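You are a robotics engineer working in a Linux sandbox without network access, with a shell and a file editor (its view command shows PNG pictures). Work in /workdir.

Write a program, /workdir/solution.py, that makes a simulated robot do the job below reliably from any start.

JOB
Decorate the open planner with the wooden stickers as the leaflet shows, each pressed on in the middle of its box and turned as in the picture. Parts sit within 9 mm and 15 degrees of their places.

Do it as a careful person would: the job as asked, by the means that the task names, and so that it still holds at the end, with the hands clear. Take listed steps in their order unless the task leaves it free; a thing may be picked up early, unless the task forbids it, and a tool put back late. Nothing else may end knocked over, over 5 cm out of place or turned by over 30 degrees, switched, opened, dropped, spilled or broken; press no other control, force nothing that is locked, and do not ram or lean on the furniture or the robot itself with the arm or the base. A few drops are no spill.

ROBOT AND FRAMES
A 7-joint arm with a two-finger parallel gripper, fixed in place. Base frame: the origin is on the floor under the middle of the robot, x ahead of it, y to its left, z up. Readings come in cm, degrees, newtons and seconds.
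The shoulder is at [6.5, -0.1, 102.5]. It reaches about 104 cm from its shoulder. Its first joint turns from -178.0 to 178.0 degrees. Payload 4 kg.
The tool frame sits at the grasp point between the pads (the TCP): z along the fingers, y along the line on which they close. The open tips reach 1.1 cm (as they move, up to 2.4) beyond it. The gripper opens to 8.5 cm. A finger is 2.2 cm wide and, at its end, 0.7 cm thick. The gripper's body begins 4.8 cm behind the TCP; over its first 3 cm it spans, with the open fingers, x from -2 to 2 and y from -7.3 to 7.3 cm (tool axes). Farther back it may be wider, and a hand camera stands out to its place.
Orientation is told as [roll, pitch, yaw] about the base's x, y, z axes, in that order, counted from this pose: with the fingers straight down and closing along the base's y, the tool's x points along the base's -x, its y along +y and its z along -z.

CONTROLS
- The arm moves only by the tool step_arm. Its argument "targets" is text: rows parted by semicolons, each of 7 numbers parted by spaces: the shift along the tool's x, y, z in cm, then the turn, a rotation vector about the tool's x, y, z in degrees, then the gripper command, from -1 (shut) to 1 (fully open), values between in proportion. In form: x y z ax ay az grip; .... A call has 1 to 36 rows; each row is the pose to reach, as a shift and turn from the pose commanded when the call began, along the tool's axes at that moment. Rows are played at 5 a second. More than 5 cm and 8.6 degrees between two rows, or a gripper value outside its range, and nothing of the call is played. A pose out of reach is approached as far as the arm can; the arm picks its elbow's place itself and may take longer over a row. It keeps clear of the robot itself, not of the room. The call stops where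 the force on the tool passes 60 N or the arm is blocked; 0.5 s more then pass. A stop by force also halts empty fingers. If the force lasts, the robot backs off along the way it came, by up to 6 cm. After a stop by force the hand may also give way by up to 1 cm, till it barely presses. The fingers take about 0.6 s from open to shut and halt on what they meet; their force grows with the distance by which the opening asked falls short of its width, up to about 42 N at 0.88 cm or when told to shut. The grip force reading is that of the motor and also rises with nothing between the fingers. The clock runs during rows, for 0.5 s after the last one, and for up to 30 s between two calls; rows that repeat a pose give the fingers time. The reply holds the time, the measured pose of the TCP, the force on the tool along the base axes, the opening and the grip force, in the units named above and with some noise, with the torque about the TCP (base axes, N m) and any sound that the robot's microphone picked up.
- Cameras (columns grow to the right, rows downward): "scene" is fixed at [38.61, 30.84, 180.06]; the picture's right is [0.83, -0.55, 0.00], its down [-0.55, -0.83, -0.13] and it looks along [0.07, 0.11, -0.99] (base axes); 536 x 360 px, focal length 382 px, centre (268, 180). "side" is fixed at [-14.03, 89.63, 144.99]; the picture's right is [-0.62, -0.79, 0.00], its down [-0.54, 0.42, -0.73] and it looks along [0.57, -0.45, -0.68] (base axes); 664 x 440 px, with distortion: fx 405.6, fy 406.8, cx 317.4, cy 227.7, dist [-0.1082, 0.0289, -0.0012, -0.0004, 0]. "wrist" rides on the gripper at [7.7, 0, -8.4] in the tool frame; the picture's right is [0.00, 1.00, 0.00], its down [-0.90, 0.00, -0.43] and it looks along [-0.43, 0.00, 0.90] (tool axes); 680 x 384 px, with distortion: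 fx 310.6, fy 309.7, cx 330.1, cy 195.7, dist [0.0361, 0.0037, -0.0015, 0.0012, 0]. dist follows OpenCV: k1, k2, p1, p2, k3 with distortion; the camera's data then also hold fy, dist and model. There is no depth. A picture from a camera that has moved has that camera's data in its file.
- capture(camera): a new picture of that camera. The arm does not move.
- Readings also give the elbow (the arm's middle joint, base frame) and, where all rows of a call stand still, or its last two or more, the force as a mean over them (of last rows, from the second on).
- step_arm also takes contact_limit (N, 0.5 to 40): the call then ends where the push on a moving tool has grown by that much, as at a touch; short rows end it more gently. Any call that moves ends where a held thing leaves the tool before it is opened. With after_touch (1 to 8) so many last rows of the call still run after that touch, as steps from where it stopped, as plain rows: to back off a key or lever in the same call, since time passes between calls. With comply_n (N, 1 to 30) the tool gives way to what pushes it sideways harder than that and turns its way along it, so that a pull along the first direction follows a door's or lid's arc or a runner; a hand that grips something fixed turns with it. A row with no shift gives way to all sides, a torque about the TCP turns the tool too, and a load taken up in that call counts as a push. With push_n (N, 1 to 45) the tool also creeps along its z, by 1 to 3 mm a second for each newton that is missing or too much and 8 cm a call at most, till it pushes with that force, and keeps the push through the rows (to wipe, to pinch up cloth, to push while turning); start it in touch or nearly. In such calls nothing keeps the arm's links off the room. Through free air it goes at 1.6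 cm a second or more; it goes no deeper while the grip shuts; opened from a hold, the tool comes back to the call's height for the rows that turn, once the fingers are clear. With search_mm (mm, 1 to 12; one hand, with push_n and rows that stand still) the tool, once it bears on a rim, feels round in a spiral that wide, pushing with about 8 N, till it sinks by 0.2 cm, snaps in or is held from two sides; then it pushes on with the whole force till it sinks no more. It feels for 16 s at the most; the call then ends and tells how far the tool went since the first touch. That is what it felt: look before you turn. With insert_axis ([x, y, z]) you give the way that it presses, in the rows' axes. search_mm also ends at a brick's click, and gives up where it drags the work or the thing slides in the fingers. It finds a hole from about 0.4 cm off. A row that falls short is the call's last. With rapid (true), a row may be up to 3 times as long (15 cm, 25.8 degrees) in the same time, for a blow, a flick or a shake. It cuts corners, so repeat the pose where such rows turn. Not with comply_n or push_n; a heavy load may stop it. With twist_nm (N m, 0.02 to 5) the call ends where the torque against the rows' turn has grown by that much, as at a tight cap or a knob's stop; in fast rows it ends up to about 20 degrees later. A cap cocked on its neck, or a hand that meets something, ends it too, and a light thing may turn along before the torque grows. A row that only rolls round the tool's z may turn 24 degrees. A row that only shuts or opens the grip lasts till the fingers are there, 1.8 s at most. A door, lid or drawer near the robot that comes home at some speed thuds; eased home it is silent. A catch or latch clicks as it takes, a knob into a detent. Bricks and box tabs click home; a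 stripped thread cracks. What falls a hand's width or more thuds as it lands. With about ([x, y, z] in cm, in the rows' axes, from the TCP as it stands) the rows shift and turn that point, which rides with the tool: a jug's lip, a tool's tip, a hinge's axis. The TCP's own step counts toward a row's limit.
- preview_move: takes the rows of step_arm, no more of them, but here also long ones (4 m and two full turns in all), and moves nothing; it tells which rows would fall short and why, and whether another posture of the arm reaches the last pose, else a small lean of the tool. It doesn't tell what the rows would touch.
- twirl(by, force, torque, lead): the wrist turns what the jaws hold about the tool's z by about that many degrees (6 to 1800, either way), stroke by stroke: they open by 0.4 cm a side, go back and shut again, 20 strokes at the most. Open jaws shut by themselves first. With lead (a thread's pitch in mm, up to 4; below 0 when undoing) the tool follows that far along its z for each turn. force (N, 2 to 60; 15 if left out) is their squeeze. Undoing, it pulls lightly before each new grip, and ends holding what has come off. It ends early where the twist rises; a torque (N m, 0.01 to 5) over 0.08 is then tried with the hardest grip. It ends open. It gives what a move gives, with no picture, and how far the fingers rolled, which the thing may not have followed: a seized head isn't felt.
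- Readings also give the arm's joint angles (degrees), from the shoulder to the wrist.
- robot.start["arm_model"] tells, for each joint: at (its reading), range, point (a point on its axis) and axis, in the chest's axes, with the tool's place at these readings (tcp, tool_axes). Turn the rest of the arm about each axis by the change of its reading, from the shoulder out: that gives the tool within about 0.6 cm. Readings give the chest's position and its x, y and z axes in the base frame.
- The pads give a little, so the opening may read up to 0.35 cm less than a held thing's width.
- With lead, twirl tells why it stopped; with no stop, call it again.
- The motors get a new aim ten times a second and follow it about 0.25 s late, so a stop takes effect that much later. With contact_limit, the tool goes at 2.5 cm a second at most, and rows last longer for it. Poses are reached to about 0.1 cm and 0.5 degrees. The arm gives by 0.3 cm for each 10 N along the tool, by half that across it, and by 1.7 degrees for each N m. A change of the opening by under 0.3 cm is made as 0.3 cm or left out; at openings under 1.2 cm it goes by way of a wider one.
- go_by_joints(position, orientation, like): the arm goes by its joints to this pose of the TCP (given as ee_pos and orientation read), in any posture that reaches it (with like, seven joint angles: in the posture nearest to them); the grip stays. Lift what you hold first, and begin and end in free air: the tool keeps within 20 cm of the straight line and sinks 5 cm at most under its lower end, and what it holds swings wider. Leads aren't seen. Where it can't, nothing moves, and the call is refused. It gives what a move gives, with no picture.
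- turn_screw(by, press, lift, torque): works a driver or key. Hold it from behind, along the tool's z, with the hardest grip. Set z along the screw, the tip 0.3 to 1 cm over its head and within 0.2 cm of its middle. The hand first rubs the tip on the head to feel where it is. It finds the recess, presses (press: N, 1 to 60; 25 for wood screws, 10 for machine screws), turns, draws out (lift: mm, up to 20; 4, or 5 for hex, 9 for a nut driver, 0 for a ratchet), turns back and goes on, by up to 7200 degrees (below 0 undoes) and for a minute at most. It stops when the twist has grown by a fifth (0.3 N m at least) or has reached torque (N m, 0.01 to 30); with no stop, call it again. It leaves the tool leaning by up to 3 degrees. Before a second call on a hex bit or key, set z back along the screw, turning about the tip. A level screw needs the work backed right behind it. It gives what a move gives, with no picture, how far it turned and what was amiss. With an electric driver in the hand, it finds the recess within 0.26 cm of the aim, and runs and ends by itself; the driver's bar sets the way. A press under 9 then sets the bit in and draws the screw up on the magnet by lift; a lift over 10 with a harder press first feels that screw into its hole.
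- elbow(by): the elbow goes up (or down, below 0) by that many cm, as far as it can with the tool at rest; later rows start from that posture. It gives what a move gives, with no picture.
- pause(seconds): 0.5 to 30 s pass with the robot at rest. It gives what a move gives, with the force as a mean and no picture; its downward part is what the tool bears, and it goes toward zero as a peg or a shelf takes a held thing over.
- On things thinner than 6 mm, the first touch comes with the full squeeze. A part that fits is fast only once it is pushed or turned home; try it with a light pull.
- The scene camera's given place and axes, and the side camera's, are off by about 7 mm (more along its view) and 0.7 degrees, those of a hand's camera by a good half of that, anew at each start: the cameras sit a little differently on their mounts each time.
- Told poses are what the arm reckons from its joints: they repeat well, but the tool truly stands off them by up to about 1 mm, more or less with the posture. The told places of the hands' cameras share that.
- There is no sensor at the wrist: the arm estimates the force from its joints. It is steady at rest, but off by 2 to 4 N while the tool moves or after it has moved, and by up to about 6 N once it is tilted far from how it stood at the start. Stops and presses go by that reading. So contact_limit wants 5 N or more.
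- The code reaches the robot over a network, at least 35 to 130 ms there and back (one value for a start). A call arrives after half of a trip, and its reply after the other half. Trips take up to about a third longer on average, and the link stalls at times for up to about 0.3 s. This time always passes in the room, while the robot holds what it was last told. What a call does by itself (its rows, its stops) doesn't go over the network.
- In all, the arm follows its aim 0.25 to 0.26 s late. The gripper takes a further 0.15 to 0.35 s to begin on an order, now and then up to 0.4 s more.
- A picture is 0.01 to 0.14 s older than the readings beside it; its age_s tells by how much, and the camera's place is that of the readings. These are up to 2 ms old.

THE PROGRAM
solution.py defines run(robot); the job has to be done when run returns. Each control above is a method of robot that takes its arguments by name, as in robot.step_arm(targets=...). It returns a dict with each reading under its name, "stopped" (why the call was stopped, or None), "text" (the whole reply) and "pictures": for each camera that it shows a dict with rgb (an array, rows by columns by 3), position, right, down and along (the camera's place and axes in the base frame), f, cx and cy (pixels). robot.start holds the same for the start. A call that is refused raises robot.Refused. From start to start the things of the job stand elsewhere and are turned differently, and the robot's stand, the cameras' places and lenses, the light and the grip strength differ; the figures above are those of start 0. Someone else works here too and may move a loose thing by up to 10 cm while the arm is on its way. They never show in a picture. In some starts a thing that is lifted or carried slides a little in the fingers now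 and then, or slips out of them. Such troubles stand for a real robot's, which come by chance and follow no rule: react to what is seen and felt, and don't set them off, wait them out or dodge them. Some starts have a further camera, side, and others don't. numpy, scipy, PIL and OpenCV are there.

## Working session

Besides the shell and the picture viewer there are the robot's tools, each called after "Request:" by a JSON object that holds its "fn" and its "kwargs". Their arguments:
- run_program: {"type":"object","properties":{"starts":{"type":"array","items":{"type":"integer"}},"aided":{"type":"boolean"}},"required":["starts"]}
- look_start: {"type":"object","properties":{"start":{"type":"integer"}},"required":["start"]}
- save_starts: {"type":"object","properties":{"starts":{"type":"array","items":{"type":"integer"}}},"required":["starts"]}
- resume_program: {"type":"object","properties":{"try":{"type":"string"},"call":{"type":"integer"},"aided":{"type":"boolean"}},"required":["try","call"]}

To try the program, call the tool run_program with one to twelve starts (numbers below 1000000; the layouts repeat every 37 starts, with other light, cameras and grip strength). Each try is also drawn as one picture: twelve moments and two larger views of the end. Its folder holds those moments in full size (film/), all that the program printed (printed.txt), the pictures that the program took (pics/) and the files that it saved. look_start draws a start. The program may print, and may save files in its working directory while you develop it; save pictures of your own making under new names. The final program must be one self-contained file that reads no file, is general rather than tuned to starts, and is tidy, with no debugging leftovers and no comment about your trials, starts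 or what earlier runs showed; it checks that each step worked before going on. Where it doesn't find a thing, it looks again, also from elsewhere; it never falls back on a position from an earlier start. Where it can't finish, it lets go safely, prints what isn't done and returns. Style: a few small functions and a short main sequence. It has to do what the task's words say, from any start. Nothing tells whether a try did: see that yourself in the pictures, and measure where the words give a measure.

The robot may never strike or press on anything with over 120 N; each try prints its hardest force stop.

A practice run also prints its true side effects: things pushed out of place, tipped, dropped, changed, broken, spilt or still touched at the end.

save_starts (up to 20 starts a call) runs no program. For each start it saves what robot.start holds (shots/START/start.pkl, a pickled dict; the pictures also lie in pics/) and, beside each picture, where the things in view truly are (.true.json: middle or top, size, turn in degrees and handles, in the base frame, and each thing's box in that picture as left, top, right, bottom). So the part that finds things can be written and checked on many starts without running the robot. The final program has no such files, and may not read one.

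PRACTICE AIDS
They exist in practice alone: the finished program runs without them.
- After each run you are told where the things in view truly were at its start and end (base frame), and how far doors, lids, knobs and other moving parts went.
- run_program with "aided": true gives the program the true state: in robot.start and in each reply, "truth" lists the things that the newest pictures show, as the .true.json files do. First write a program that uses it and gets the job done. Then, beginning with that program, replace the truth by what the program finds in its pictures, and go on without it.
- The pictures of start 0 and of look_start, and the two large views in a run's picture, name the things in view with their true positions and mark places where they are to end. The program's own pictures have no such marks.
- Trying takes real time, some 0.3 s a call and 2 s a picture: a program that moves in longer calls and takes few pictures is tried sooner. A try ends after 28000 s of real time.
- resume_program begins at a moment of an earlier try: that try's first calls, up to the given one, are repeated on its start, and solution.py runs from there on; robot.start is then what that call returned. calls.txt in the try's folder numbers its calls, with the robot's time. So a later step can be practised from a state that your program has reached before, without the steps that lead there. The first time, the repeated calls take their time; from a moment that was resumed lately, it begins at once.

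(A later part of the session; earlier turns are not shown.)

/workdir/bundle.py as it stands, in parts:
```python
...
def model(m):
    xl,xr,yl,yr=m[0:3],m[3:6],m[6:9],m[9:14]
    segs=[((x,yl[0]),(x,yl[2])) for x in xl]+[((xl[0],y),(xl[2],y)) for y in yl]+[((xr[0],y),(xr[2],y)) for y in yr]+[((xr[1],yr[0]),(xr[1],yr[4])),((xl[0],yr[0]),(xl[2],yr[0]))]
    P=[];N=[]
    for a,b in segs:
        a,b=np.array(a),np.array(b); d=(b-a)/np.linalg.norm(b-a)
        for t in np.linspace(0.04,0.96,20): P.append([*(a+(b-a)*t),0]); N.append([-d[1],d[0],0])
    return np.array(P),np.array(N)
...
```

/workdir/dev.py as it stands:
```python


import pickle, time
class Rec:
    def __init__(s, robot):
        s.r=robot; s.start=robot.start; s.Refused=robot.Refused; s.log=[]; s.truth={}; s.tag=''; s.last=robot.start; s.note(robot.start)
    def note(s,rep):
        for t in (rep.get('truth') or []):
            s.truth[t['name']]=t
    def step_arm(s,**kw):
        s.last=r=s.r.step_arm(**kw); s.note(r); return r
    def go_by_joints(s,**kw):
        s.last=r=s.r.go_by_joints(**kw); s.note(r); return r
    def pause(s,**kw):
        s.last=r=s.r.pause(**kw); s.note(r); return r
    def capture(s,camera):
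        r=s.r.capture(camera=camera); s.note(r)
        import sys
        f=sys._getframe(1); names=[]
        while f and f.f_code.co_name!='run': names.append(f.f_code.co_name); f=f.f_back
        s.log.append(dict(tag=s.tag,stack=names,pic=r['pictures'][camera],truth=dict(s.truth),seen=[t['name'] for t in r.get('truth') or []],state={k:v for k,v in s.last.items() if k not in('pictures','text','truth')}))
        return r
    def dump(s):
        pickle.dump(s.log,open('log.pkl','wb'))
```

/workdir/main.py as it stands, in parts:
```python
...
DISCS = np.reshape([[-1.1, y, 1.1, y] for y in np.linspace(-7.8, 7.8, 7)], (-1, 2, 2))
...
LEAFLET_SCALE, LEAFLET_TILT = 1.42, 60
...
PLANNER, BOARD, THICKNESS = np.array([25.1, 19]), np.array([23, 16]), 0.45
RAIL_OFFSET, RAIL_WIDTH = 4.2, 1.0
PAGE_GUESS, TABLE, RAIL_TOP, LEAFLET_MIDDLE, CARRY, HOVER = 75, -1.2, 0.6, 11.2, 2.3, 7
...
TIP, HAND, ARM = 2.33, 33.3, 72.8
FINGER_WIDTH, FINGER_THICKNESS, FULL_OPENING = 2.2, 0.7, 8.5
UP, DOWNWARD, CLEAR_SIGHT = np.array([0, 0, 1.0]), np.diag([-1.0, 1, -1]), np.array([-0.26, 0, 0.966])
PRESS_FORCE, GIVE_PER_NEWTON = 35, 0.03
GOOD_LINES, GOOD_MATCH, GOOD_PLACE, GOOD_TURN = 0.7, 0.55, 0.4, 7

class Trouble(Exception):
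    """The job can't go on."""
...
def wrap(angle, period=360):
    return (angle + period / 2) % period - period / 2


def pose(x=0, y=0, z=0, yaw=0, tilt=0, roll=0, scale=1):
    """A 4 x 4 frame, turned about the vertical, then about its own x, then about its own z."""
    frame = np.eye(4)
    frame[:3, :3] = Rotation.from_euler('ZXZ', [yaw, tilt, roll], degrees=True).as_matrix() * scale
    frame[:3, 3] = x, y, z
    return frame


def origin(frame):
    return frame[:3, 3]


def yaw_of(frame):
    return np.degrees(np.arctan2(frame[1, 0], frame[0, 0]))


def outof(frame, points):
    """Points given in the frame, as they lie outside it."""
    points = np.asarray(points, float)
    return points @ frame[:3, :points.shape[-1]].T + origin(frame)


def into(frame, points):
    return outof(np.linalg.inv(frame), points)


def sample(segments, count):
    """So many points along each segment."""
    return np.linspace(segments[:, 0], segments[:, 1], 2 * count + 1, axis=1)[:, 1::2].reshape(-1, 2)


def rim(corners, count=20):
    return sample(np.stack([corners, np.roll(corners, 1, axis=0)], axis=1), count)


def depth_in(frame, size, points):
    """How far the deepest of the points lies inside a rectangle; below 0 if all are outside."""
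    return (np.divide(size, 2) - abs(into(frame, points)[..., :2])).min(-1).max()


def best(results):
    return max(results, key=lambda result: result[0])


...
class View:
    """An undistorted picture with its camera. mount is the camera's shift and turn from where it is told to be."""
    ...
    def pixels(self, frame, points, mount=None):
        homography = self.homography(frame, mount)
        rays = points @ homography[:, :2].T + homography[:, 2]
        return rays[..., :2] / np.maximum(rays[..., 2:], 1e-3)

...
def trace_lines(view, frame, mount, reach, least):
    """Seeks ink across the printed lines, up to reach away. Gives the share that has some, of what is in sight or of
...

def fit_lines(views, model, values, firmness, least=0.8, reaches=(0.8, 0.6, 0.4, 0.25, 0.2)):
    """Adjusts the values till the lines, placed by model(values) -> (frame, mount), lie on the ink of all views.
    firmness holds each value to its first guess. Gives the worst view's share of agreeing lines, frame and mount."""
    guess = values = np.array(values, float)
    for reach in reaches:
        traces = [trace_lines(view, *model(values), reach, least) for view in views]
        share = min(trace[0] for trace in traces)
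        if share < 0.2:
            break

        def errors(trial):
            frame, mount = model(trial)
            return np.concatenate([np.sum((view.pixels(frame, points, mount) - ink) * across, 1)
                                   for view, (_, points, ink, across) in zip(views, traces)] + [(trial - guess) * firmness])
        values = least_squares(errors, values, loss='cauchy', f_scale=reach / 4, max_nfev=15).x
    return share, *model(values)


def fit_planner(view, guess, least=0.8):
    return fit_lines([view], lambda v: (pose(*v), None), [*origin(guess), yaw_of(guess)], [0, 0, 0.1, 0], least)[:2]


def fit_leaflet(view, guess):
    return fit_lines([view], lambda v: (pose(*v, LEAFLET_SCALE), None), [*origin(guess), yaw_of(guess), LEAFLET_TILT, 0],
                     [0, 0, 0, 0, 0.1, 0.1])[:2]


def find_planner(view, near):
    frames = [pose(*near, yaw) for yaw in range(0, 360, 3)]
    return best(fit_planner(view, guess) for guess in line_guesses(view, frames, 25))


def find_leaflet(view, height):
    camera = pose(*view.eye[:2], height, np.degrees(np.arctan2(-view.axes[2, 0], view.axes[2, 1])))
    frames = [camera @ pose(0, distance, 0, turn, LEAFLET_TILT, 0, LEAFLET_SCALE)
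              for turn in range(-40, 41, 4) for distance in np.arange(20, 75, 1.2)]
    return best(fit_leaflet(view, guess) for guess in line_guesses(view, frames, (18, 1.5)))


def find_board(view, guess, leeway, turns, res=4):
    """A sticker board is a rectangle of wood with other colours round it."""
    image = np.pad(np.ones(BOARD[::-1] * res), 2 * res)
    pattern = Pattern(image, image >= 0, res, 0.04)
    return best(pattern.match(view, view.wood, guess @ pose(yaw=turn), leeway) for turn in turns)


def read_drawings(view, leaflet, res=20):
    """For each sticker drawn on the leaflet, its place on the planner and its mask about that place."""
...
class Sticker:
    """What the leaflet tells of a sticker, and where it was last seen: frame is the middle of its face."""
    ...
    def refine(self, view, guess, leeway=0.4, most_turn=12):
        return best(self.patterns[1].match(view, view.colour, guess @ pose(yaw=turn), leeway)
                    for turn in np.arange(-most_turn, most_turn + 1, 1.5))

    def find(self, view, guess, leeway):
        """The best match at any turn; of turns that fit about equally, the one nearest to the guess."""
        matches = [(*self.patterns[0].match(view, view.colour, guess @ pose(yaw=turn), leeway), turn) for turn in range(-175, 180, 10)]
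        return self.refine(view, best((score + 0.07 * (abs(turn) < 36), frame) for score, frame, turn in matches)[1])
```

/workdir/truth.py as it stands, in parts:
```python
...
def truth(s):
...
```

```bash
cd /workdir && python3 - <<'EOF'
s=open('main.py').read()
a=s.index('def fit_lines'); b=s.index('def fit_planner')
s=s[:a]+'''def adjust(views, traces, model, values, guess, firmness, slack):
    """The values at which the lines, placed by model(values) -> (frame, mount), lie on the traced ink.
    firmness holds each value to its guess."""
    def errors(trial):
        frame, mount = model(trial)
        return np.concatenate([np.sum((view.pixels(frame, points, mount) - ink) * across, 1)
                               for view, (_, points, ink, across) in zip(views, traces)] + [(trial - guess) * firmness])
    return least_squares(errors, values, loss='cauchy', f_scale=slack, max_nfev=20).x


def fit_lines(view, model, guess, firmness, least=0.8):
    """Fits the frame model(values) to the view. Gives the share of the lines that agree, and the frame."""
    values = guess
    for reach in (0.8, 0.6, 0.4, 0.25, 0.2):
        trace = trace_lines(view, model(values), None, reach, least)
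        if trace[0] < 0.2:
            break
        values = adjust([view], [trace], lambda v: (model(v), None), values, guess, firmness, reach / 4)
    return trace[0], model(values)


'''+s[b:]
s=s.replace("fit_lines([view], lambda v: (pose(*v), None), [*origin(guess), yaw_of(guess)], [0, 0, 0.1, 0], least)[:2]","fit_lines(view, lambda v: pose(*v), [*origin(guess), yaw_of(guess)], [0, 0, 0.1, 0], least)")
s=s.replace("""fit_lines([view], lambda v: (pose(*v, LEAFLET_SCALE), None), [*origin(guess), yaw_of(guess), LEAFLET_TILT, 0],
                     [0, 0, 0, 0, 0.1, 0.1])[:2]""","""fit_lines(view, lambda v: pose(*v, LEAFLET_SCALE), [*origin(guess), yaw_of(guess), LEAFLET_TILT, 0], [0, 0, 0, 0, 0.1, 0.1])""")
s=s.replace("GOOD_LINES, GOOD_MATCH, GOOD_PLACE, GOOD_TURN = 0.7, 0.55, 0.4, 7","GOOD_LINES, GOOD_BOARD, GOOD_MATCH, GOOD_PLACE, GOOD_TURN = 0.7, 0.55, 0.65, 0.4, 7")
s+='''

# The arm

class Arm:
    """Moves the point between the fingertips. The tool has a turn about its axis and a lean away from the shoulder."""

    def __init__(self, robot):
        self.robot, self.state, self.grip, self.mount = robot, robot.start, 1.0, np.zeros(6)
        self.shoulder = np.add(robot.start['chest position'], [*robot.start['arm_model']['point'][0][:2], 0])
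        self.camera = (robot.start['pictures']['wrist']['position'] - self.tip) @ self.axes

    @property
    def axes(self):
        return Rotation.from_euler('xyz', self.state['orientation'], degrees=True).as_matrix() @ DOWNWARD

    @property
    def tip(self):
        return self.state['ee_pos'] + TIP * self.axes[:, 2]

    @property
    def frame(self):
        """The frame at the fingertips, with z back up the fingers."""
        return np.vstack([np.column_stack([self.axes @ DOWNWARD, self.tip]), [0, 0, 0, 1]])

    def bearing(self, point):
        return np.degrees(np.arctan2(point[1] - self.shoulder[1], point[0] - self.shoulder[0]))

    def facing(self, point):
        """A level frame at the point, with x away from the shoulder."""
        return pose(*point, self.bearing(point))

    def turn_for(self, frame):
        return wrap(yaw_of(frame) - self.bearing(origin(frame)) + 180)

    def attitude(self, point, turn, lean):
        return Rotation.from_euler('ZYZ', [self.bearing(point), -lean, turn - 180], degrees=True).as_matrix() @ DOWNWARD

    def spare(self, point, lean=0):
        """How much farther the arm could stretch when at this point."""
        return ARM - np.linalg.norm(point - HAND * self.attitude(point, 0, lean)[:, 2] - self.shoulder)

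    def least_lean(self, point):
        return next((lean for lean in np.arange(0, 60, 0.5) if self.spare(point, lean) >= 0), 60)

    def play(self, rows, **options):
        """Plays rows of shift and rotation; tells whether they ran to their end."""
        targets = '; '.join(' '.join(f'{value:.3f}' for value in (*row, self.grip)) for row in rows)
        self.state = self.robot.step_arm(targets=targets, **options)
        return not self.state['stopped']

    def move(self, point, turn=None, lean=None):
        """Goes straight to the point, leaning no more than it must unless told to; tells whether it got there."""
        point = np.asarray(point, float)
        while True:
            start, axes = self.tip, self.axes
            lean_now = np.degrees(np.arctan2(self.facing(start)[:3, 0] @ axes[:, 2], -axes[2, 2]))
            now = np.array([*start, -yaw_of(self.attitude(start, 0, lean_now).T @ axes), lean_now])
            goal = np.array([*point, now[3] if turn is None else turn, self.least_lean(point) if lean is None else lean])
            swing = np.hypot(abs(goal[3] - now[3]) + abs(wrap(self.bearing(point) - self.bearing(start))), goal[4] - now[4])
            count = int(max(np.linalg.norm(point - start) / 3.8, swing / 7.5)) + 1
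            rows = []
            for *at, turn_at, lean_at in np.linspace(now, goal, count + 1)[1:21]:
                attitude = self.attitude(at, turn_at, lean_at)
                rows.append([*(at - TIP * attitude[:, 2] - self.state['ee_pos']) @ axes,
                             *Rotation.from_matrix(axes.T @ attitude).as_rotvec(degrees=True)])
            if not self.play(rows) or count <= 20 or np.linalg.norm(self.tip - start) + abs(now[3] - goal[3]) < 1:
                return not self.state['stopped'] and np.linalg.norm(self.tip - point) < 0.8

    def shift(self, way, step, dwell=0, **options):
        """Shifts the tool without turning it, by step cm a row, then stands still for dwell rows."""
        count = int(np.linalg.norm(way) / step) + 1
        shares = np.minimum(np.arange(1, count + dwell + 1) / count, 1)
        return self.play([[*share * way @ self.axes, 0, 0, 0] for share in shares], **options)

    def touch(self, depth):
        """Sinks by at most depth; tells whether it met something."""
        return not self.shift(-depth * UP, 0.12, contact_limit=6)

    def set_opening(self, opening):
        self.grip = float(np.clip(2 * opening / FULL_OPENING - 1, -1, 1))
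        self.play(np.zeros((3, 6)))

    def look(self):
        return View(self.robot.capture(camera='wrist')['pictures']['wrist'], self.mount)

    def look_at(self, point, distance, turn=0, lean=0):
        """A picture with the point in the middle of what the fingers leave clear."""
        for lean in range(lean, 80, 2):
            tip = point
            for _ in range(4):
                tip = point - self.attitude(tip, turn, lean) @ (CLEAR_SIGHT * distance + self.camera)
            if self.spare(tip, lean) >= 0:
                break
        self.move(tip, turn, lean)
        return self.look()


# The job

class Job:
    """What is known of the things on the table, and the steps of the work."""

    def __init__(self, robot):
        self.arm, self.stickers, self.leaflet = Arm(robot), [], None
        scene = View(robot.start['pictures']['scene'], np.zeros(6))
        self.planner = pose(*scene.eye + scene.axes[2] * (PAGE_GUESS - scene.eye[2]) / scene.axes[2, 2])

    def level(self, point, height):
        """The point, at a height over the page."""
        return np.array([*point[:2], self.planner[2, 3] + height])

    def rise(self, height):
        climb = self.level(self.arm.tip, height)[2] - self.arm.tip[2]
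        return climb < 0.2 or self.arm.move(self.level(self.arm.tip, height))

    def around(self, point, offsets):
        """Points of the table near this one: so far away from the robot, and so far to its left."""
        return outof(self.arm.facing(self.level(point, 0)), offsets)

    def seek_planner(self, distance, offsets=((0, 0), (8, 0), (0, 22), (0, -22), (-15, 0))):
        self.rise(CARRY)
        for point in self.around(origin(self.planner), offsets):
            view = self.arm.look_at(point, distance, lean=15)
            share, frame = find_planner(view, point)
            if share > GOOD_LINES:
                self.planner = pose(*self.level(origin(frame), 0), yaw_of(frame))
                return
        raise Trouble('the planner was not found')

    def check_planner(self, view):
        """Follows the planner in a close view; if it isn't where it was, seeks it from above and tells so."""
        share, frame = fit_planner(view, self.planner, least=0.25)
        if share > GOOD_LINES and np.linalg.norm(origin(frame) - origin(self.planner)) < 0.8:
            self.planner = pose(*self.level(origin(frame), 0), yaw_of(frame))
            return True
        self.seek_planner(36)
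        return False

    def calibrate(self):
        """Measures the wrist camera's mounting and the page's height by looking at the planner from several sides."""
        for _ in range(3):
            self.seek_planner(46, ((12, 0), (0, 0), (8, 25), (8, -25), (24, 0)))
            views = [self.arm.look_at(origin(self.planner), *way) for way in ((29, 110, 0), (29, -110, 0), (29, 0, 0), (33, 0, 42))]
            traces = [trace_lines(view, find_planner(view, origin(self.planner))[1], None, 0.25, 0.8) for view in views]
            guess = [*origin(self.planner), yaw_of(self.planner), *self.arm.mount]
            values = adjust(views, traces, lambda v: (pose(*v[:4]), v[4:]), guess, guess, [0] * 4 + [0.1] * 6, 0.2)
            if all(trace_lines(view, pose(*values[:4]), values[4:], 0.2, 0.8)[0] > GOOD_LINES for view in views):
                self.planner, self.arm.mount = pose(*values[:4]), values[4:]
                return
        raise Trouble('the wrist camera could not be calibrated')

    def read_leaflet(self):
        for point in self.around(origin(self.planner), ((22, 0), (18, 22), (18, -22), (5, 35), (5, -35))):
            point = self.level(point, LEAFLET_MIDDLE)
            share, frame = find_leaflet(self.arm.look_at(point, 46, lean=62), point[2])
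            if share < GOOD_LINES:
                continue
            view = self.arm.look_at(outof(frame, [0, -0.6]), 34, lean=65)
            share, self.leaflet = fit_leaflet(view, frame)
            if share > GOOD_LINES:
                self.stickers = [Sticker(view, self.leaflet, *drawing) for drawing in read_drawings(view, self.leaflet)]
            if self.stickers:
                return
        raise Trouble('the leaflet could not be read')

    def recognise(self, view, sticker, guess, leeway, heights):
        """Where the view shows this sticker, unless that spot looks more like another one or lies behind the leaflet."""
        score, frame = best(sticker.find(view, pose(*self.level(origin(guess), height), yaw_of(guess)), leeway) for height in heights)
        if score < GOOD_MATCH or into(self.leaflet, origin(frame))[2] < 0 or \\
                any(other.find(view, frame, 0.6)[0] > score for other in self.stickers if other is not sticker):
            return 0, None
        return score, frame

    def view_board(self, board):
        """A close picture of the board that was last seen there, and the board in it."""
        view = self.arm.look_at(origin(board), 27, wrap(self.arm.turn_for(board) + 90, 180))
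        score, board = find_board(view, board, 6, np.arange(-15, 16, 1.5))
        return view, board if score > GOOD_BOARD else None

    def scan(self, point, wanted):
        """Looks for a board near the point, and for the wanted stickers there; gives the board."""
        self.rise(HOVER)
        guess = self.arm.facing(point) @ pose(z=RAIL_TOP - 1, yaw=-90)
        view = self.arm.look_at(point, 40, lean=10)
        score, board = find_board(view, guess, 16, range(-90, 90, 3))
        view, board = self.view_board(board) if score > GOOD_BOARD - 0.1 else (view, None)
        for sticker in wanted:
            start = guess if board is None else board
            if sticker.frame is not None:
                start = pose(*origin(start), yaw_of(sticker.frame))
            score, frame = self.recognise(view, sticker, start, 15, [RAIL_TOP + THICKNESS])
            if score > sticker.score:
                on_board = board is not None and depth_in(board, BOARD, origin(frame)) > 0
                sticker.frame, sticker.score, sticker.board = frame, score, board if on_board else None
        return board

    def search(self, wanted, first=()):
        """Scans the table, beginning at the first points, till the wanted stickers are all found."""
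        for sticker in wanted:
            sticker.score = 0
        for point in [*first, *self.around(origin(self.planner), ((-4, -29), (-4, 29), (0, 0), (-14, -42), (-14, 42), (10, -24), (10, 24), (-15, 0)))]:
            self.scan(self.level(point, 0), wanted)
            if all(sticker.score for sticker in wanted):
                return True
        return False

    def locate(self, sticker):
        """Sights the sticker from two places, which also gives its height. Gives the view from right above it."""
        arm, views, frames = self.arm, [], [sticker.frame]
        for aside in (7, 0):
            above = self.level(origin(frames[-1]), HOVER)
            across = arm.attitude(above, arm.turn_for(arm.frame), 0)[:, 1]
            self.rise(CARRY)
            arm.move(above - np.copysign(aside, across @ (above - arm.shoulder)) * across)
            views.append(arm.look())
            frames.append(self.recognise(views[-1], sticker, frames[-1], 6, [THICKNESS + RAIL_TOP, THICKNESS + TABLE / 2])[1])
            if frames[-1] is None:
                return None
        frames = frames[1:]
        for _ in range(2):
            eyes = [view.eye for view in views]
            rays = [(origin(frame) - eye) / (frame[2, 3] - eye[2]) for frame, eye in zip(frames, eyes)]
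            feet = [eye - ray * eye[2] for eye, ray in zip(eyes, rays)]
            height = (feet[1] - feet[0]) @ (rays[0] - rays[1]) / np.sum((rays[0] - rays[1]) ** 2)
            frames = [sticker.refine(view, pose(*foot + ray * height, yaw_of(frames[1])))[1] for view, foot, ray in zip(views, feet, rays)]
        if np.linalg.norm(origin(frames[0]) - origin(frames[1])) > 0.35 or not TABLE - 0.3 < height - self.planner[2, 3] < CARRY:
            return None
        sticker.frame = frames[1]
        return views[1]

    def crowding(self, sticker, hand, span):
        """How far fingers that span so much would run into the discs or another sticker."""
        points = [outof(self.planner, sample(DISCS, 8))]
        for other in self.stickers:
            if other is not sticker and other.frame is not None:
                points.append(outof(self.planner @ other.place if other.pressed else other.frame, other.outline))
        return max(0, depth_in(hand, (FINGER_WIDTH + 0.5, span + 2 * FINGER_THICKNESS + 0.5), np.concatenate(points)))

    def plan_grasp(self, sticker):
        """The hand's frame in the sticker's, and the width there. The pads must hold it squarely, both fingertips must
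        rest on what it lies on, and there must be room for the fingers and the wrist's turn, here and in its box."""
        choices = []
        for angle in range(0, 360, 5):
            x, y = into(pose(yaw=angle), sticker.outline)[:, :2].T
            width, near, far = np.ptp(y), x[y < y.min() + 0.07], x[y > y.max() - 0.07]
            held = np.clip(near.mean(), far.min(), far.max())
            held = np.clip(held, near.min(), near.max()), held
            middle = np.clip(0, max(held) - 0.6, min(held) + 0.6)
            skew = max(near.min() - far.max(), far.min() - near.max(), -0.4) / width
            grasp = pose(yaw=angle) @ pose(middle, (y.min() + y.max()) / 2)
            cost = 3 * skew + 0.2 * width + 0.5 * abs(middle)
            for frame in (sticker.frame, self.planner @ sticker.place):
                turn = abs(self.arm.turn_for(frame @ grasp))
                cost += 4 * self.crowding(sticker, frame @ grasp, width + 1) + turn / 1000 + max(0, turn - 140) / 10
            if sticker.board is not None:
                rail = pose(*origin(sticker.frame), yaw_of(sticker.board))
                for side in (-1, 1):
                    edge = outof(sticker.frame @ grasp, [[end * FINGER_WIDTH / 2, side * (width + 1.2) / 2] for end in (-1, 1)])
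                    cost += 5 * max(0, 0.6 - np.ptp(np.clip(into(rail, edge)[:, 1], -RAIL_WIDTH / 2, RAIL_WIDTH / 2)))
            choices.append((-cost, grasp, width))
        return best(choices)[1:]

    def pick(self, sticker):
        """Grips the sticker with the fingertips level with its underside, clear of the glue. Gives the grasp."""
        arm = self.arm
        grasp, width = self.plan_grasp(sticker)
        hand = sticker.frame @ grasp
        floor = origin(hand) - THICKNESS * UP
        arm.set_opening(width + 1.2)
        if not (arm.move(self.level(floor, CARRY + 0.5), arm.turn_for(hand)) and arm.move(floor + 0.8 * UP, arm.turn_for(hand))):
            return None
        if not arm.touch(1.5) or not -0.55 < arm.tip[2] - floor[2] < 0.22:
            return None
        arm.set_opening(0)
        if abs(arm.state['opening'] - width) > 0.7:
            arm.set_opening(width + 1.2)
            return None
        sticker.board = None
        return grasp if arm.shift((self.level(floor, CARRY) - floor), 0.8) else None

    def lay(self, sticker, grasp):
        """Carries the sticker to its box, looks how it sits in the fingers, and sets it down there."""
        arm = self.arm
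        for _ in range(3):
            hand = self.planner @ sticker.place @ grasp
            if not arm.move(self.level(origin(hand), CARRY), arm.turn_for(hand)):
                return
            view, fingers = arm.look(), arm.frame @ pose(z=THICKNESS)
            score, held = sticker.refine(view, fingers @ np.linalg.inv(grasp), 1.2, 30)
            if score > 0.4:
                grasp = np.linalg.inv(held) @ fingers
            if self.check_planner(view):
                hand = self.planner @ sticker.place @ grasp
                start = 0.6 + 2 * np.sin(np.radians(arm.least_lean(origin(hand))))
                if arm.move(self.level(origin(hand), start), arm.turn_for(hand)) and arm.touch(start + 0.6):
                    break
        sticker.frame = arm.frame @ pose(z=THICKNESS) @ np.linalg.inv(grasp)
        arm.set_opening(arm.state['opening'] + 1)
        arm.shift(CARRY * UP, 0.8)

    def in_place(self, sticker, distance=GOOD_PLACE, turn=GOOD_TURN):
        error = np.linalg.inv(self.planner @ sticker.place) @ sticker.frame
        return np.hypot(*error[:2, 3]) < distance and abs(yaw_of(error)) < turn

    def press(self, sticker):
        """Presses the sticker on with the shut fingertips; tells whether it was under them and took the force."""
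        arm, top = self.arm, self.level(origin(sticker.frame), THICKNESS)
        arm.set_opening(0)
        if not (arm.move(top + 0.8 * UP) and arm.touch(1.3)) or abs(arm.tip[2] - top[2]) > 0.3:
            return False
        force = 0
        for _ in range(3):
            arm.shift(-(PRESS_FORCE - force) * GIVE_PER_NEWTON * UP, 0.3, dwell=10)
            force = arm.state['force'][2]
            if force > 0.8 * PRESS_FORCE:
                break
        arm.shift((CARRY + PRESS_FORCE * GIVE_PER_NEWTON) * UP, 0.8)
        return force > 0.8 * PRESS_FORCE

    def slide_board(self, board, way):
        """Takes the board by a free stretch of rail and slides it."""
        arm = self.arm
        spots = [board @ pose(x, y) for x in np.arange(-8, 8.1, 0.5) for y in (-RAIL_OFFSET, RAIL_OFFSET)]
        spot = max(spots, key=lambda spot: min(arm.spare(origin(spot)), arm.spare(origin(spot) + way), 1)
                   - 20 * self.crowding(None, spot, 4) - 0.05 * np.linalg.norm(origin(spot) - origin(board)))
        grip, turn = self.level(origin(spot), RAIL_TOP - 0.5), wrap(arm.turn_for(spot), 180)
        lean = max(arm.least_lean(grip), arm.least_lean(grip + way))
        arm.set_opening(RAIL_WIDTH + 2.6)
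        if arm.move(self.level(grip, CARRY + 1), turn) and arm.move(grip + 1.2 * UP, turn, lean) and not arm.touch(1.2):
            arm.set_opening(0)
            if abs(arm.state['opening'] - RAIL_WIDTH) < 0.5:
                arm.shift(way, 0.8)
            arm.set_opening(RAIL_WIDTH + 1.5)
        arm.shift(CARRY * UP, 1)
        arm.set_opening(FULL_OPENING)

    def way_nearer(self, board, stickers):
        """The shortest slide that brings these stickers within upright reach and keeps the board off the planner."""
        edge = outof(board, rim(np.array([[1, 1], [1, -1], [-1, -1], [-1, 1]]) * (BOARD + [1, 0]) / 2))
        inward = self.arm.facing(origin(board))
        for length in np.arange(1, 14, 0.5):
            for angle in sorted(range(-70, 71, 5), key=abs):
                way = -length * (inward @ pose(yaw=angle))[:3, 0]
                if all(self.arm.spare(origin(sticker.frame) + way) > 0.8 for sticker in stickers) and \\
                        all(depth_in(self.planner, PLANNER, edge + way * share) < -0.5 for share in (0.5, 1)):
                    return way
        return None

    def apply(self, sticker):
        """Looks, and does the next thing that the sticker needs, till it is pressed on."""
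        for _ in range(8):
            view = self.locate(sticker) if sticker.frame is not None else None
            if view is None:
                self.arm.set_opening(FULL_OPENING)
                if not self.search([sticker], [] if sticker.frame is None else [origin(sticker.frame)]):
                    return
                continue
            if depth_in(self.planner, PLANNER, origin(sticker.frame)) > 0:
                if not self.check_planner(view):
                    continue
                if self.in_place(sticker):
                    sticker.pressed = self.press(sticker)
                    if sticker.pressed:
                        return
                    continue
            if self.arm.spare(origin(sticker.frame)) < -1:
                return
            grasp = self.pick(sticker)
            if grasp is not None:
                self.lay(sticker, grasp)
                if self.arm.state['opening'] < 0.5:
                    sticker.frame = self.arm.frame @ np.linalg.inv(grasp)

    def apply_far(self, stickers):
        """Draws their board nearer, applies these stickers, and slides the board back."""
        home = stickers[0].board
        way = self.way_nearer(home, stickers)
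        if way is None:
            return
        self.slide_board(home, way)
        riders = [sticker for sticker in self.stickers if sticker.board is home]
        for sticker in riders:
            sticker.score = 0
        board = self.scan(origin(home) + way, riders)
        for sticker in stickers:
            self.apply(sticker)
        board = self.scan(origin(home) + way, [])
        self.slide_board(board, origin(home) - origin(board))
        for sticker in riders:
            sticker.score = 0
        self.scan(origin(home), [s for s in riders if not s.pressed])


def work(robot):
    job = Job(robot)
    job.calibrate()
    job.read_leaflet()
    job.search(job.stickers)
    far = [sticker for sticker in job.stickers if job.arm.spare(origin(sticker.frame)) < 0]
    if far:
        job.apply_far(far)
    for sticker in job.stickers:
        if not sticker.pressed:
            job.apply(sticker)
    job.rise(HOVER)
    job.arm.set_opening(FULL_OPENING)
    job.arm.look_at(origin(job.planner), 32, lean=15)
    return job
'''
open('main.py','w').write(s)
EOF
cat > dev2.py <<'EOF'


TG={'amber flower':(-3.88,4.35),'lilac flower':(-8.9,-0.5),'mint flower':(-4.0,-0.53),'llama':(-8.95,-5.6),'orange flower':(-4.0,-5.6),'holly':(3.93,5.2),'star':(8.95,5.55),'robin':(3.8,1.53),'wrap presents':(8.93,-2.55),'fir tree':(3.95,-6.28),'leaf':(8.97,-6.55)}
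def nm(s): return min(TG,key=lambda k:np.hypot(*(s.place[:2,3]-TG[k])))
def fmt(x):
    if isinstance(x,Sticker): return nm(x)[:5]
    if isinstance(x,np.ndarray) and x.shape==(4,4): return f'<{x[0,3]:.1f} {x[1,3]:.1f} {x[2,3]:.2f} {yaw_of(x):.0f}>'
    if isinstance(x,np.ndarray): return str(x.round(1).tolist())
    if isinstance(x,(list,tuple)): return '('+' '.join(fmt(i) for i in x[:11])+')'
    if isinstance(x,(float,np.floating)): return f'{x:.2f}'
    if isinstance(x,View): return 'view'
    return str(x)
TR=[]
def trace(cls,name,rec):
    f=getattr(cls,name)
    def g(self,*a,**k):
        r=f(self,*a,**k); st=rec.last
        extra=''
        S=[x for x in a if isinstance(x,Sticker)]
        if S and name in('locate','lay','pick','press'):
            T=rec.truth.get(f'wooden {nm(S[0])} sticker'); extra=' bel '+fmt(S[0].frame)
            if T: extra+=f" true {T['centre']} {T['yaw']} {T['tilt']}"
        if name=='calibrate': extra=fmt(self.planner)+str(self.arm.mount.round(2))
        if name=='check_planner': extra=fmt(self.planner)
        if name=='play':
            if not st['stopped'] or 'contact_limit' in k: return r
            a=(); extra=st['stopped']
        if name=='touch': extra=f" z {self.tip[2]:.2f}"
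        if name=='move':
            j=st['joint angles']
            if r and abs(j[2])<70: return r
            extra=f" at {fmt(self.tip)} j {j}"
        if name=='shift':
            if not k.get('dwell'): return r
            extra=f" force {st['force']} z {self.tip[2]:.2f}"
        TR.append(f"{st['t']:.0f} #{len(rec.log)} {name} {fmt(a)} -> {fmt(r)} o{st['opening']}{extra}")
        return r
    setattr(cls,name,g)
def run(robot):
    rec=Rec(robot)
    for n in ('calibrate','seek_planner','check_planner','read_leaflet','recognise','scan','locate','plan_grasp','pick','lay','press','slide_board','way_nearer'): trace(Job,n,rec)
    for n in ('play','touch','move','shift'): trace(Arm,n,rec)
    try:
        work(rec)
    finally:
        rec.dump(); open('trace.txt','w').write('\n'.join(TR)+'\n')
        P=rec.truth.get('open planner')
        if P:
            F=pose(*P['centre'],P['yaw']); o=''
            for k,p in TG.items():
                T=rec.truth[f'wooden {k} sticker']; e=into(F,T['centre'])[:2]-p
                o+=f"{k[:4]} {np.hypot(*e):.1f}/{wrap(T['yaw']-P['yaw']):.0f} "
            print(o)
        print({n:sum(f' {n} ' in t for t in TR) for n in ('pick','press','scan','seek_planner','play','move')})
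EOF
cat main.py dev.py dev2.py > solution.py; python3 -c "import solution"
```

```text
(no output)
```

Request:
{"fn": "run_program", "kwargs": {"starts": [24], "aided": true}}

```text
start 24: the program ran to its end; ended at 1392 s after 755 calls; force stops 0; side effects: none; picture: runs/013_start24/film.png
truly, at the start (base frame, cm): open planner middle [35.1, 57.0, 75.2], turned -144.0 degrees; wooden robin sticker middle [1.8, 75.8, 76.0], turned -46.0 degrees; wooden mint flower sticker middle [6.3, 69.7, 76.0], turned -62.0 degrees; wooden fir tree sticker middle [11.1, 63.9, 76.0], turned -49.0 degrees; wooden orange flower sticker middle [8.6, 80.8, 76.0], turned -58.0 degrees; wooden holly sticker middle [12.9, 74.6, 76.0], turned -43.0 degrees; wooden llama sticker middle [17.7, 68.9, 76.0], turned -56.0 degrees; wooden leaf sticker middle [46.2, 29.9, 76.0], turned -38.0 degrees; wooden wrap presents sticker middle [51.5, 24.6, 76.0], turned -54.0 degrees; wooden lilac flower sticker middle [56.8, 19.3, 76.0], turned -41.0 degrees; wooden star sticker middle [52.2, 35.9, 76.0], turned -50.0 degrees; wooden amber flower sticker middle [57.4, 30.6, 76.0], turned -35.0 degrees; long sticker board middle [9.7, 72.2, 74.9], turned -53.0 degrees
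truly, at the end (base frame, cm): open planner middle [35.7, 58.3, 75.2], turned -143.0 degrees; wooden robin sticker middle [33.6, 54.8, 75.4], turned -142.0 degrees; wooden mint flower sticker middle [38.9, 61.2, 75.4], turned -139.0 degrees; wooden fir tree sticker middle [28.7, 61.1, 75.4], turned -144.0 degrees; wooden orange flower sticker middle [35.6, 65.2, 75.4], turned -143.0 degrees; wooden holly sticker middle [35.8, 51.9, 75.4], turned -142.0 degrees; wooden llama sticker middle [39.6, 68.2, 75.4], turned -142.0 degrees; wooden leaf sticker middle [24.6, 58.3, 75.4], turned -145.0 degrees; wooden wrap presents sticker middle [27.0, 55.0, 75.4], turned -145.0 degrees; wooden lilac flower sticker middle [42.6, 64.0, 75.4], turned -144.0 degrees; wooden star sticker middle [31.8, 48.5, 75.4], turned -143.0 degrees; wooden amber flower sticker middle [41.5, 57.0, 75.4], turned -144.0 degrees; sticker leaflet middle [58.7, 72.8, 87.3], turned -38.0 degrees; long sticker board middle [9.5, 72.4, 74.9], turned -52.0 degrees; short sticker board middle [54.5, 27.6, 74.9], turned -45.0 degrees
ambe 0.2/-1 lila 0.1/-1 mint 0.3/4 llam 0.1/1 oran 0.1/0 holl 0.2/1 star 0.1/0 robi 0.0/1 wrap 0.1/-2 fir  0.2/-1 leaf 0.2/-2 
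{'pick': 11, 'press': 44, 'scan': 5, 'seek_planner': 1, 'play': 1, 'move': 1}
```

```bash
cd /workdir && grep -v recognise runs/013_start24/trace.txt | head -70 | cut -c1-190; grep -E " (play|move) " runs/013_start24/trace.txt
```

```text
4 #1 seek_planner (46 ((12 0) (0 0) (8 25) (8 -25) (24 0))) -> None o8.52
22 #5 calibrate () -> None o8.52<35.0 57.0 75.28 -144>[ 0.23 -0.17  0.37 -0.17 -0.32  0.35]
30 #7 read_leaflet () -> None o8.52
35 #9 scan ([59.0, 40.3, 75.3] (leaf fir t orang llama wrap  lilac mint  robin amber holly star)) -> <54.3 27.4 74.88 -45> o8.52
52 #11 scan ([7.3, 66.6, 75.3] (leaf fir t orang llama wrap  lilac mint  robin amber holly star)) -> <9.5 72.3 74.88 -52> o8.52
52 #11 way_nearer (<9.5 72.3 74.88 -52> (orang robin holly)) -> [-3.9, -9.2, -0.0] o8.52
71 #11 touch (1.20) -> False o3.56 z 75.36
81 #11 slide_board (<9.5 72.3 74.88 -52> [-3.9, -9.2, -0.0]) -> None o8.52
86 #13 scan ([5.6, 63.1, 74.9] (fir t orang llama mint  robin holly)) -> <5.5 63.3 74.48 -52> o8.52
97 #15 locate (orang) -> view o8.52 bel <4.4 71.5 76.12 -58> true [4.6, 71.6, 76.0] -58.0 0
97 #15 plan_grasp (orang) -> (<0.0 0.0 0.00 -90> 2.45) o8.52
106 #15 touch (1.50) -> True o3.64 z 75.76
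108 #15 pick (orang) -> <0.0 0.0 0.00 -90> o2.48 bel <4.4 71.5 76.12 -58> true [4.6, 71.6, 77.8] -58.0 0
112 #16 check_planner (view) -> True o2.48<35.1 57.1 75.28 -144>
116 #16 touch (1.20) -> True o2.48 z 75.27
118 #16 lay (orang <0.0 0.0 0.00 -90>) -> None o3.48 bel <34.9 64.0 75.72 -143> true [35.0, 63.9, 75.4] -143.0 0
123 #18 locate (orang) -> view o3.48 bel <34.9 64.0 75.54 -143> true [35.0, 63.9, 75.4] -143.0 0
123 #18 check_planner (view) -> True o3.48<35.1 57.1 75.28 -144>
130 #18 touch (1.30) -> True o0.0 z 75.72
133 #18 shift ([-0.0, -0.0, -1.0] 0.30) -> True o0.0 force [-2.8, -7.2, 14.8] z 75.69
136 #18 shift ([-0.0, -0.0, -0.6] 0.30) -> True o0.0 force [-4.0, -9.1, 22.1] z 75.68
139 #18 shift ([-0.0, -0.0, -0.4] 0.30) -> True o0.0 force [-4.8, -11.3, 27.2] z 75.67
141 #18 press (orang) -> False o0.0 bel <34.9 64.0 75.54 -143> true [35.0, 63.9, 75.4] -143.0 0
147 #20 locate (orang) -> view o0.0 bel <34.9 64.0 75.71 -142> true [35.0, 63.9, 75.4] -143.0 0
147 #20 check_planner (view) -> True o0.0<35.0 57.1 75.28 -144>
153 #20 touch (1.30) -> True o0.0 z 75.73
156 #20 shift ([-0.0, -0.0, -1.0] 0.30) -> True o0.0 force [-1.7, -5.4, 14.1] z 75.70
159 #20 shift ([-0.0, -0.0, -0.6] 0.30) -> True o0.0 force [-2.4, -8.1, 22.8] z 75.69
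162 #20 shift ([-0.0, -0.0, -0.4] 0.30) -> True o0.0 force [-3.2, -9.8, 26.6] z 75.68
164 #20 press (orang) -> False o0.0 bel <34.9 64.0 75.71 -142> true [35.0, 63.9, 75.4] -143.0 0
168 #22 locate (orang) -> view o0.0 bel <34.9 64.0 75.56 -143> true [35.0, 63.9, 75.4] -143.0 0
168 #22 check_planner (view) -> True o0.0<35.1 57.1 75.28 -144>
176 #22 touch (1.30) -> True o0.0 z 75.73
179 #22 shift ([-0.0, -0.0, -1.0] 0.30) -> True o0.0 force [-2.6, -5.7, 14.0] z 75.70
182 #22 shift ([-0.0, -0.0, -0.6] 0.30) -> True o0.0 force [-3.8, -8.3, 22.6] z 75.69
185 #22 shift ([-0.0, -0.0, -0.4] 0.30) -> True o0.0 force [-3.4, -9.9, 26.6] z 75.68
187 #22 press (orang) -> False o0.0 bel <34.9 64.0 75.56 -143> true [35.0, 63.9, 75.4] -143.0 0
192 #24 locate (orang) -> view o0.0 bel <34.9 64.0 75.73 -144> true [35.0, 63.9, 75.4] -143.0 0
192 #24 check_planner (view) -> True o0.0<35.0 57.1 75.28 -144>
198 #24 touch (1.30) -> True o0.0 z 75.71
201 #24 shift ([-0.0, -0.0, -1.0] 0.30) -> True o0.0 force [-2.4, -5.5, 15.1] z 75.68
204 #24 shift ([-0.0, -0.0, -0.6] 0.30) -> True o0.0 force [-3.9, -8.9, 22.8] z 75.69
207 #24 shift ([-0.0, -0.0, -0.4] 0.30) -> True o0.0 force [-4.5, -9.7, 27.5] z 75.68
209 #24 press (orang) -> False o0.0 bel <34.9 64.0 75.73 -144> true [35.0, 63.9, 75.4] -143.0 0
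213 #26 locate (orang) -> view o0.0 bel <35.0 64.0 75.72 -142> true [35.0, 63.9, 75.4] -143.0 0
213 #26 check_planner (view) -> True o0.0<35.1 57.1 75.28 -144>
220 #26 touch (1.30) -> True o0.0 z 75.71
223 #26 shift ([-0.0, -0.0, -1.0] 0.30) -> True o0.0 force [-1.6, -5.1, 15.4] z 75.68
226 #26 shift ([-0.0, -0.0, -0.6] 0.30) -> True o0.0 force [-2.7, -7.1, 22.6] z 75.67
229 #26 shift ([-0.0, -0.0, -0.4] 0.30) -> True o0.0 force [-3.7, -9.6, 27.8] z 75.66
231 #26 press (orang) -> False o0.0 bel <35.0 64.0 75.72 -142> true [35.0, 63.9, 75.4] -143.0 0
235 #28 locate (orang) -> view o0.0 bel <34.9 64.1 75.56 -144> true [35.0, 63.9, 75.4] -143.0 0
235 #28 check_planner (view) -> True o0.0<35.1 57.1 75.28 -144>
241 #28 touch (1.30) -> True o0.0 z 75.70
244 #28 shift ([-0.0, -0.0, -1.0] 0.30) -> True o0.0 force [-1.4, -7.3, 15.4] z 75.67
247 #28 shift ([-0.0, -0.0, -0.6] 0.30) -> True o0.0 force [-1.5, -8.5, 22.5] z 75.66
250 #28 shift ([-0.0, -0.0, -0.4] 0.30) -> True o0.0 force [-2.7, -11.2, 27.7] z 75.65
252 #28 press (orang) -> False o0.0 bel <34.9 64.1 75.56 -144> true [35.0, 63.9, 75.4] -143.0 0
256 #30 locate (orang) -> view o0.0 bel <35.0 64.0 75.75 -143> true [35.0, 63.9, 75.4] -143.0 0
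256 #30 check_planner (view) -> True o0.0<35.1 57.1 75.28 -144>
262 #30 touch (1.30) -> True o0.0 z 75.72
266 #30 shift ([-0.0, -0.0, -1.0] 0.30) -> True o0.0 force [-3.3, -6.0, 15.0] z 75.69
269 #30 shift ([-0.0, -0.0, -0.6] 0.30) -> True o0.0 force [-4.2, -7.6, 22.1] z 75.68
272 #30 shift ([-0.0, -0.0, -0.4] 0.30) -> True o0.0 force [-4.4, -9.9, 27.1] z 75.67
273 #30 press (orang) -> False o0.0 bel <35.0 64.0 75.75 -143> true [35.0, 63.9, 75.4] -143.0 0
279 #32 locate (robin) -> view o0.0 bel <-2.2 66.7 76.29 -46> true [-2.2, 66.7, 76.0] -46.0 0
279 #32 plan_grasp (robin) -> (<0.2 -0.1 0.00 60> 2.90) o0.0
293 #32 touch (1.50) -> True o4.12 z 75.71
296 #32 pick (robin) -> <0.2 -0.1 0.00 60> o2.92 bel <-2.2 66.7 76.29 -46> true [-2.2, 66.8, 77.7] -46.0 0
300 #33 check_planner (view) -> True o2.92<35.0 57.1 75.28 -144>
1113 #111 play () -> False o0.0stopped in row 11: the held thing left the tool; the commanded pose is now the measured one
1113 #111 move ([38.4, 60.7, 77.6] -85.72) -> False o0.0 at [38.5, 60.9, 77.6] j [64.0, 67.0, 8.5, 37.9, -8.4, 75.7, -82.2]
```

```bash
cd /workdir && grep -E " (plan_grasp|pick|lay) " runs/013_start24/trace.txt | cut -c1-150; grep -A14 "^1113 #111 play" runs/013_start24/trace.txt | cut -c1-170; grep " shift " runs/013_start24/trace.txt | awk 'NR%12==0' | cut -c1-120
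```

```text
97 #15 plan_grasp (orang) -> (<0.0 0.0 0.00 -90> 2.45) o8.52
108 #15 pick (orang) -> <0.0 0.0 0.00 -90> o2.48 bel <4.4 71.5 76.12 -58> true [4.6, 71.6, 77.8] -58.0 0
118 #16 lay (orang <0.0 0.0 0.00 -90>) -> None o3.48 bel <34.9 64.0 75.72 -143> true [35.0, 63.9, 75.4] -143.0 0
279 #32 plan_grasp (robin) -> (<0.2 -0.1 0.00 60> 2.90) o0.0
296 #32 pick (robin) -> <0.2 -0.1 0.00 60> o2.92 bel <-2.2 66.7 76.29 -46> true [-2.2, 66.8, 77.7] -46.0 0
307 #33 lay (robin <0.2 -0.1 0.00 60>) -> None o3.88 bel <33.0 53.6 75.74 -144> true [33.0, 53.5, 75.4] -142.0 0
333 #37 plan_grasp (holly) -> (<-0.3 0.2 0.00 60> 2.51) o0.0
345 #37 pick (holly) -> <-0.3 0.2 0.00 60> o2.6 bel <8.9 65.6 76.38 -42> true [8.8, 65.6, 77.6] -43.0 0
355 #38 lay (holly <-0.3 0.2 0.00 60>) -> None o3.64 bel <35.1 50.5 75.73 -144> true [35.1, 50.6, 75.4] -143.0 0
416 #46 plan_grasp (leaf) -> (<-0.1 -0.0 0.00 -70> 2.02) o8.52
428 #46 pick (leaf) -> <-0.1 -0.0 0.00 -70> o1.8 bel <46.1 29.9 76.24 -40> true [46.3, 30.4, 77.7] -74.0 1
441 #47 lay (leaf <-0.1 -0.0 0.00 -70>) -> None o2.84 bel <23.9 57.1 75.78 -144> true [24.0, 57.1, 75.4] -145.0 0
467 #51 plan_grasp (fir t) -> (<0.3 -0.2 0.00 70> 2.34) o0.0
483 #51 pick (fir t) -> <0.3 -0.2 0.00 70> o2.32 bel <10.9 63.9 76.31 -48> true [11.1, 64.0, 77.6] -48.0 0
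493 #52 lay (fir t <0.3 -0.2 0.00 70>) -> None o3.32 bel <28.1 59.9 75.74 -144> true [28.1, 60.0, 75.4] -145.0 0
670 #72 plan_grasp (llama) -> (<0.1 0.0 0.00 -75> 2.25) o0.0
682 #72 pick (llama) -> <0.1 0.0 0.00 -75> o2.28 bel <17.5 68.9 76.36 -55> true [17.5, 69.0, 77.6] -55.0 0
692 #73 lay (llama <0.1 0.0 0.00 -75>) -> None o3.24 bel <39.1 67.2 75.85 -144> true [39.2, 67.2, 75.4] -142.0 0
854 #89 plan_grasp (wrap ) -> (<-0.0 0.0 0.00 -90> 3.10) o0.0
868 #89 pick (wrap ) -> <-0.0 0.0 0.00 -90> o3.12 bel <51.6 24.7 76.27 -51> true [51.4, 24.6, 77.6] -54.0 1
880 #90 lay (wrap  <-0.0 0.0 0.00 -90>) -> None o4.08 bel <26.6 54.6 75.71 -144> true [26.6, 54.5, 75.4] -145.0 0
907 #94 plan_grasp (lilac) -> (<0.0 -0.0 0.00 -110> 2.48) o0.0
922 #94 pick (lilac) -> <0.0 -0.0 0.00 -110> o2.52 bel <56.8 19.3 76.37 -41> true [56.8, 19.3, 77.6] -41.0 0
935 #95 lay (lilac <0.0 -0.0 0.00 -110>) -> None o3.48 bel <42.3 63.4 75.75 -144> true [42.3, 63.3, 75.4] -145.0 0
1097 #111 plan_grasp (mint ) -> (<0.1 0.1 0.00 -60> 2.51) o0.0
1110 #111 pick (mint ) -> <0.1 0.1 0.00 -60> o2.56 bel <6.1 69.9 76.28 -61> true [6.1, 69.8, 77.6] -61.0 0
1113 #111 lay (mint  <0.1 0.1 0.00 -60>) -> None o0.0 bel <6.1 69.9 76.28 -61> true [38.7, 60.9, 75.4] -139.0 0
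1203 #121 plan_grasp (amber) -> (<0.1 0.0 0.00 -75> 2.76) o0.0
1217 #121 pick (amber) -> <0.1 0.0 0.00 -75> o2.72 bel <57.4 30.5 76.27 -36> true [57.3, 30.5, 77.6] -36.0 0
1229 #122 lay (amber <0.1 0.0 0.00 -75>) -> None o3.68 bel <41.3 57.0 75.70 -144> true [41.4, 56.8, 75.4] -145.0 0
1341 #134 plan_grasp (star) -> (<0.1 0.0 0.00 -70> 2.70) o0.0
1355 #134 pick (star) -> <0.1 0.0 0.00 -70> o2.72 bel <52.2 36.0 76.27 -50> true [52.1, 35.9, 77.6] -50.0 0
1365 #135 lay (star <0.1 0.0 0.00 -70>) -> None o3.68 bel <31.6 48.6 75.73 -143> true [31.8, 48.5, 75.4] -143.0 0
1113 #111 play () -> False o0.0stopped in row 11: the held thing left the tool; the commanded pose is now the measured one
1113 #111 move ([38.4, 60.7, 77.6] -85.72) -> False o0.0 at [38.5, 60.9, 77.6] j [64.0, 67.0, 8.5, 37.9, -8.4, 75.7, -82.2]
1113 #111 lay (mint  <0.1 0.1 0.00 -60>) -> None o0.0 bel <6.1 69.9 76.28 -61> true [38.7, 60.9, 75.4] -139.0 0
1114 #112 recognise (view mint  <38.6 61.0 77.55 -144> 6 (1.05 -0.15)) -> (0.91 <38.5 61.3 75.13 -139>) o0.0
1116 #113 recognise (view mint  <38.5 61.3 75.13 -139> 6 (1.05 -0.15)) -> (0.86 <38.4 61.1 75.13 -139>) o0.0
1116 #113 locate (mint ) -> view o0.0 bel <38.6 61.0 75.64 -139> true [38.7, 60.9, 75.4] -139.0 0
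1116 #113 check_planner (view) -> True o0.0<35.5 58.1 75.28 -144>
1122 #113 touch (1.30) -> True o0.0 z 75.72
1126 #113 shift ([-0.0, -0.0, -1.0] 0.30) -> True o0.0 force [-1.8, -4.4, 14.5] z 75.69
1129 #113 shift ([-0.0, -0.0, -0.6] 0.30) -> True o0.0 force [-3.5, -7.8, 22.4] z 75.69
1132 #113 shift ([-0.0, -0.0, -0.4] 0.30) -> True o0.0 force [-4.2, -8.4, 27.1] z 75.68
1133 #113 press (mint ) -> False o0.0 bel <38.6 61.0 75.64 -139> true [38.7, 60.9, 75.4] -139.0 0
1135 #114 recognise (view mint  <38.6 61.0 75.64 -139> 6 (1.05 -0.15)) -> (0.89 <38.5 61.3 75.13 -138>) o0.0
1138 #115 recognise (view mint  <38.5 61.3 75.13 -138> 6 (1.05 -0.15)) -> (0.87 <38.4 61.1 75.13 -139>) o0.0
1138 #115 locate (mint ) -> view o0.0 bel <38.7 61.0 75.72 -139> true [38.7, 60.9, 75.4] -139.0 0
207 #24 shift ([-0.0, -0.0, -0.4] 0.30) -> True o0.0 force [-4.5, -9.7, 27.5] z 75.68
326 #35 shift ([-0.0, -0.0, -0.3] 0.30) -> True o0.0 force [-5.5, -10.3, 30.4] z 75.69
533 #56 shift ([-0.0, -0.0, -0.4] 0.30) -> True o0.0 force [-3.8, -8.5, 26.6] z 75.69
621 #64 shift ([-0.0, -0.0, -0.4] 0.30) -> True o0.0 force [-3.4, -9.3, 27.2] z 75.68
757 #79 shift ([-0.0, -0.0, -0.4] 0.30) -> True o0.0 force [-3.0, -6.7, 24.4] z 75.66
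845 #87 shift ([-0.0, -0.0, -0.5] 0.30) -> True o0.0 force [-4.0, -10.9, 24.9] z 75.68
1003 #101 shift ([-0.0, -0.0, -0.4] 0.30) -> True o0.0 force [-3.0, -9.0, 25.3] z 75.68
1090 #109 shift ([-0.0, -0.0, -0.4] 0.30) -> True o0.0 force [-3.9, -8.1, 26.3] z 75.69
1196 #119 shift ([-0.0, -0.0, -0.3] 0.30) -> True o0.0 force [-4.8, -9.6, 28.5] z 75.68
1314 #130 shift ([-0.0, -0.0, -0.4] 0.30) -> True o0.0 force [-5.2, -9.2, 26.9] z 75.64
```

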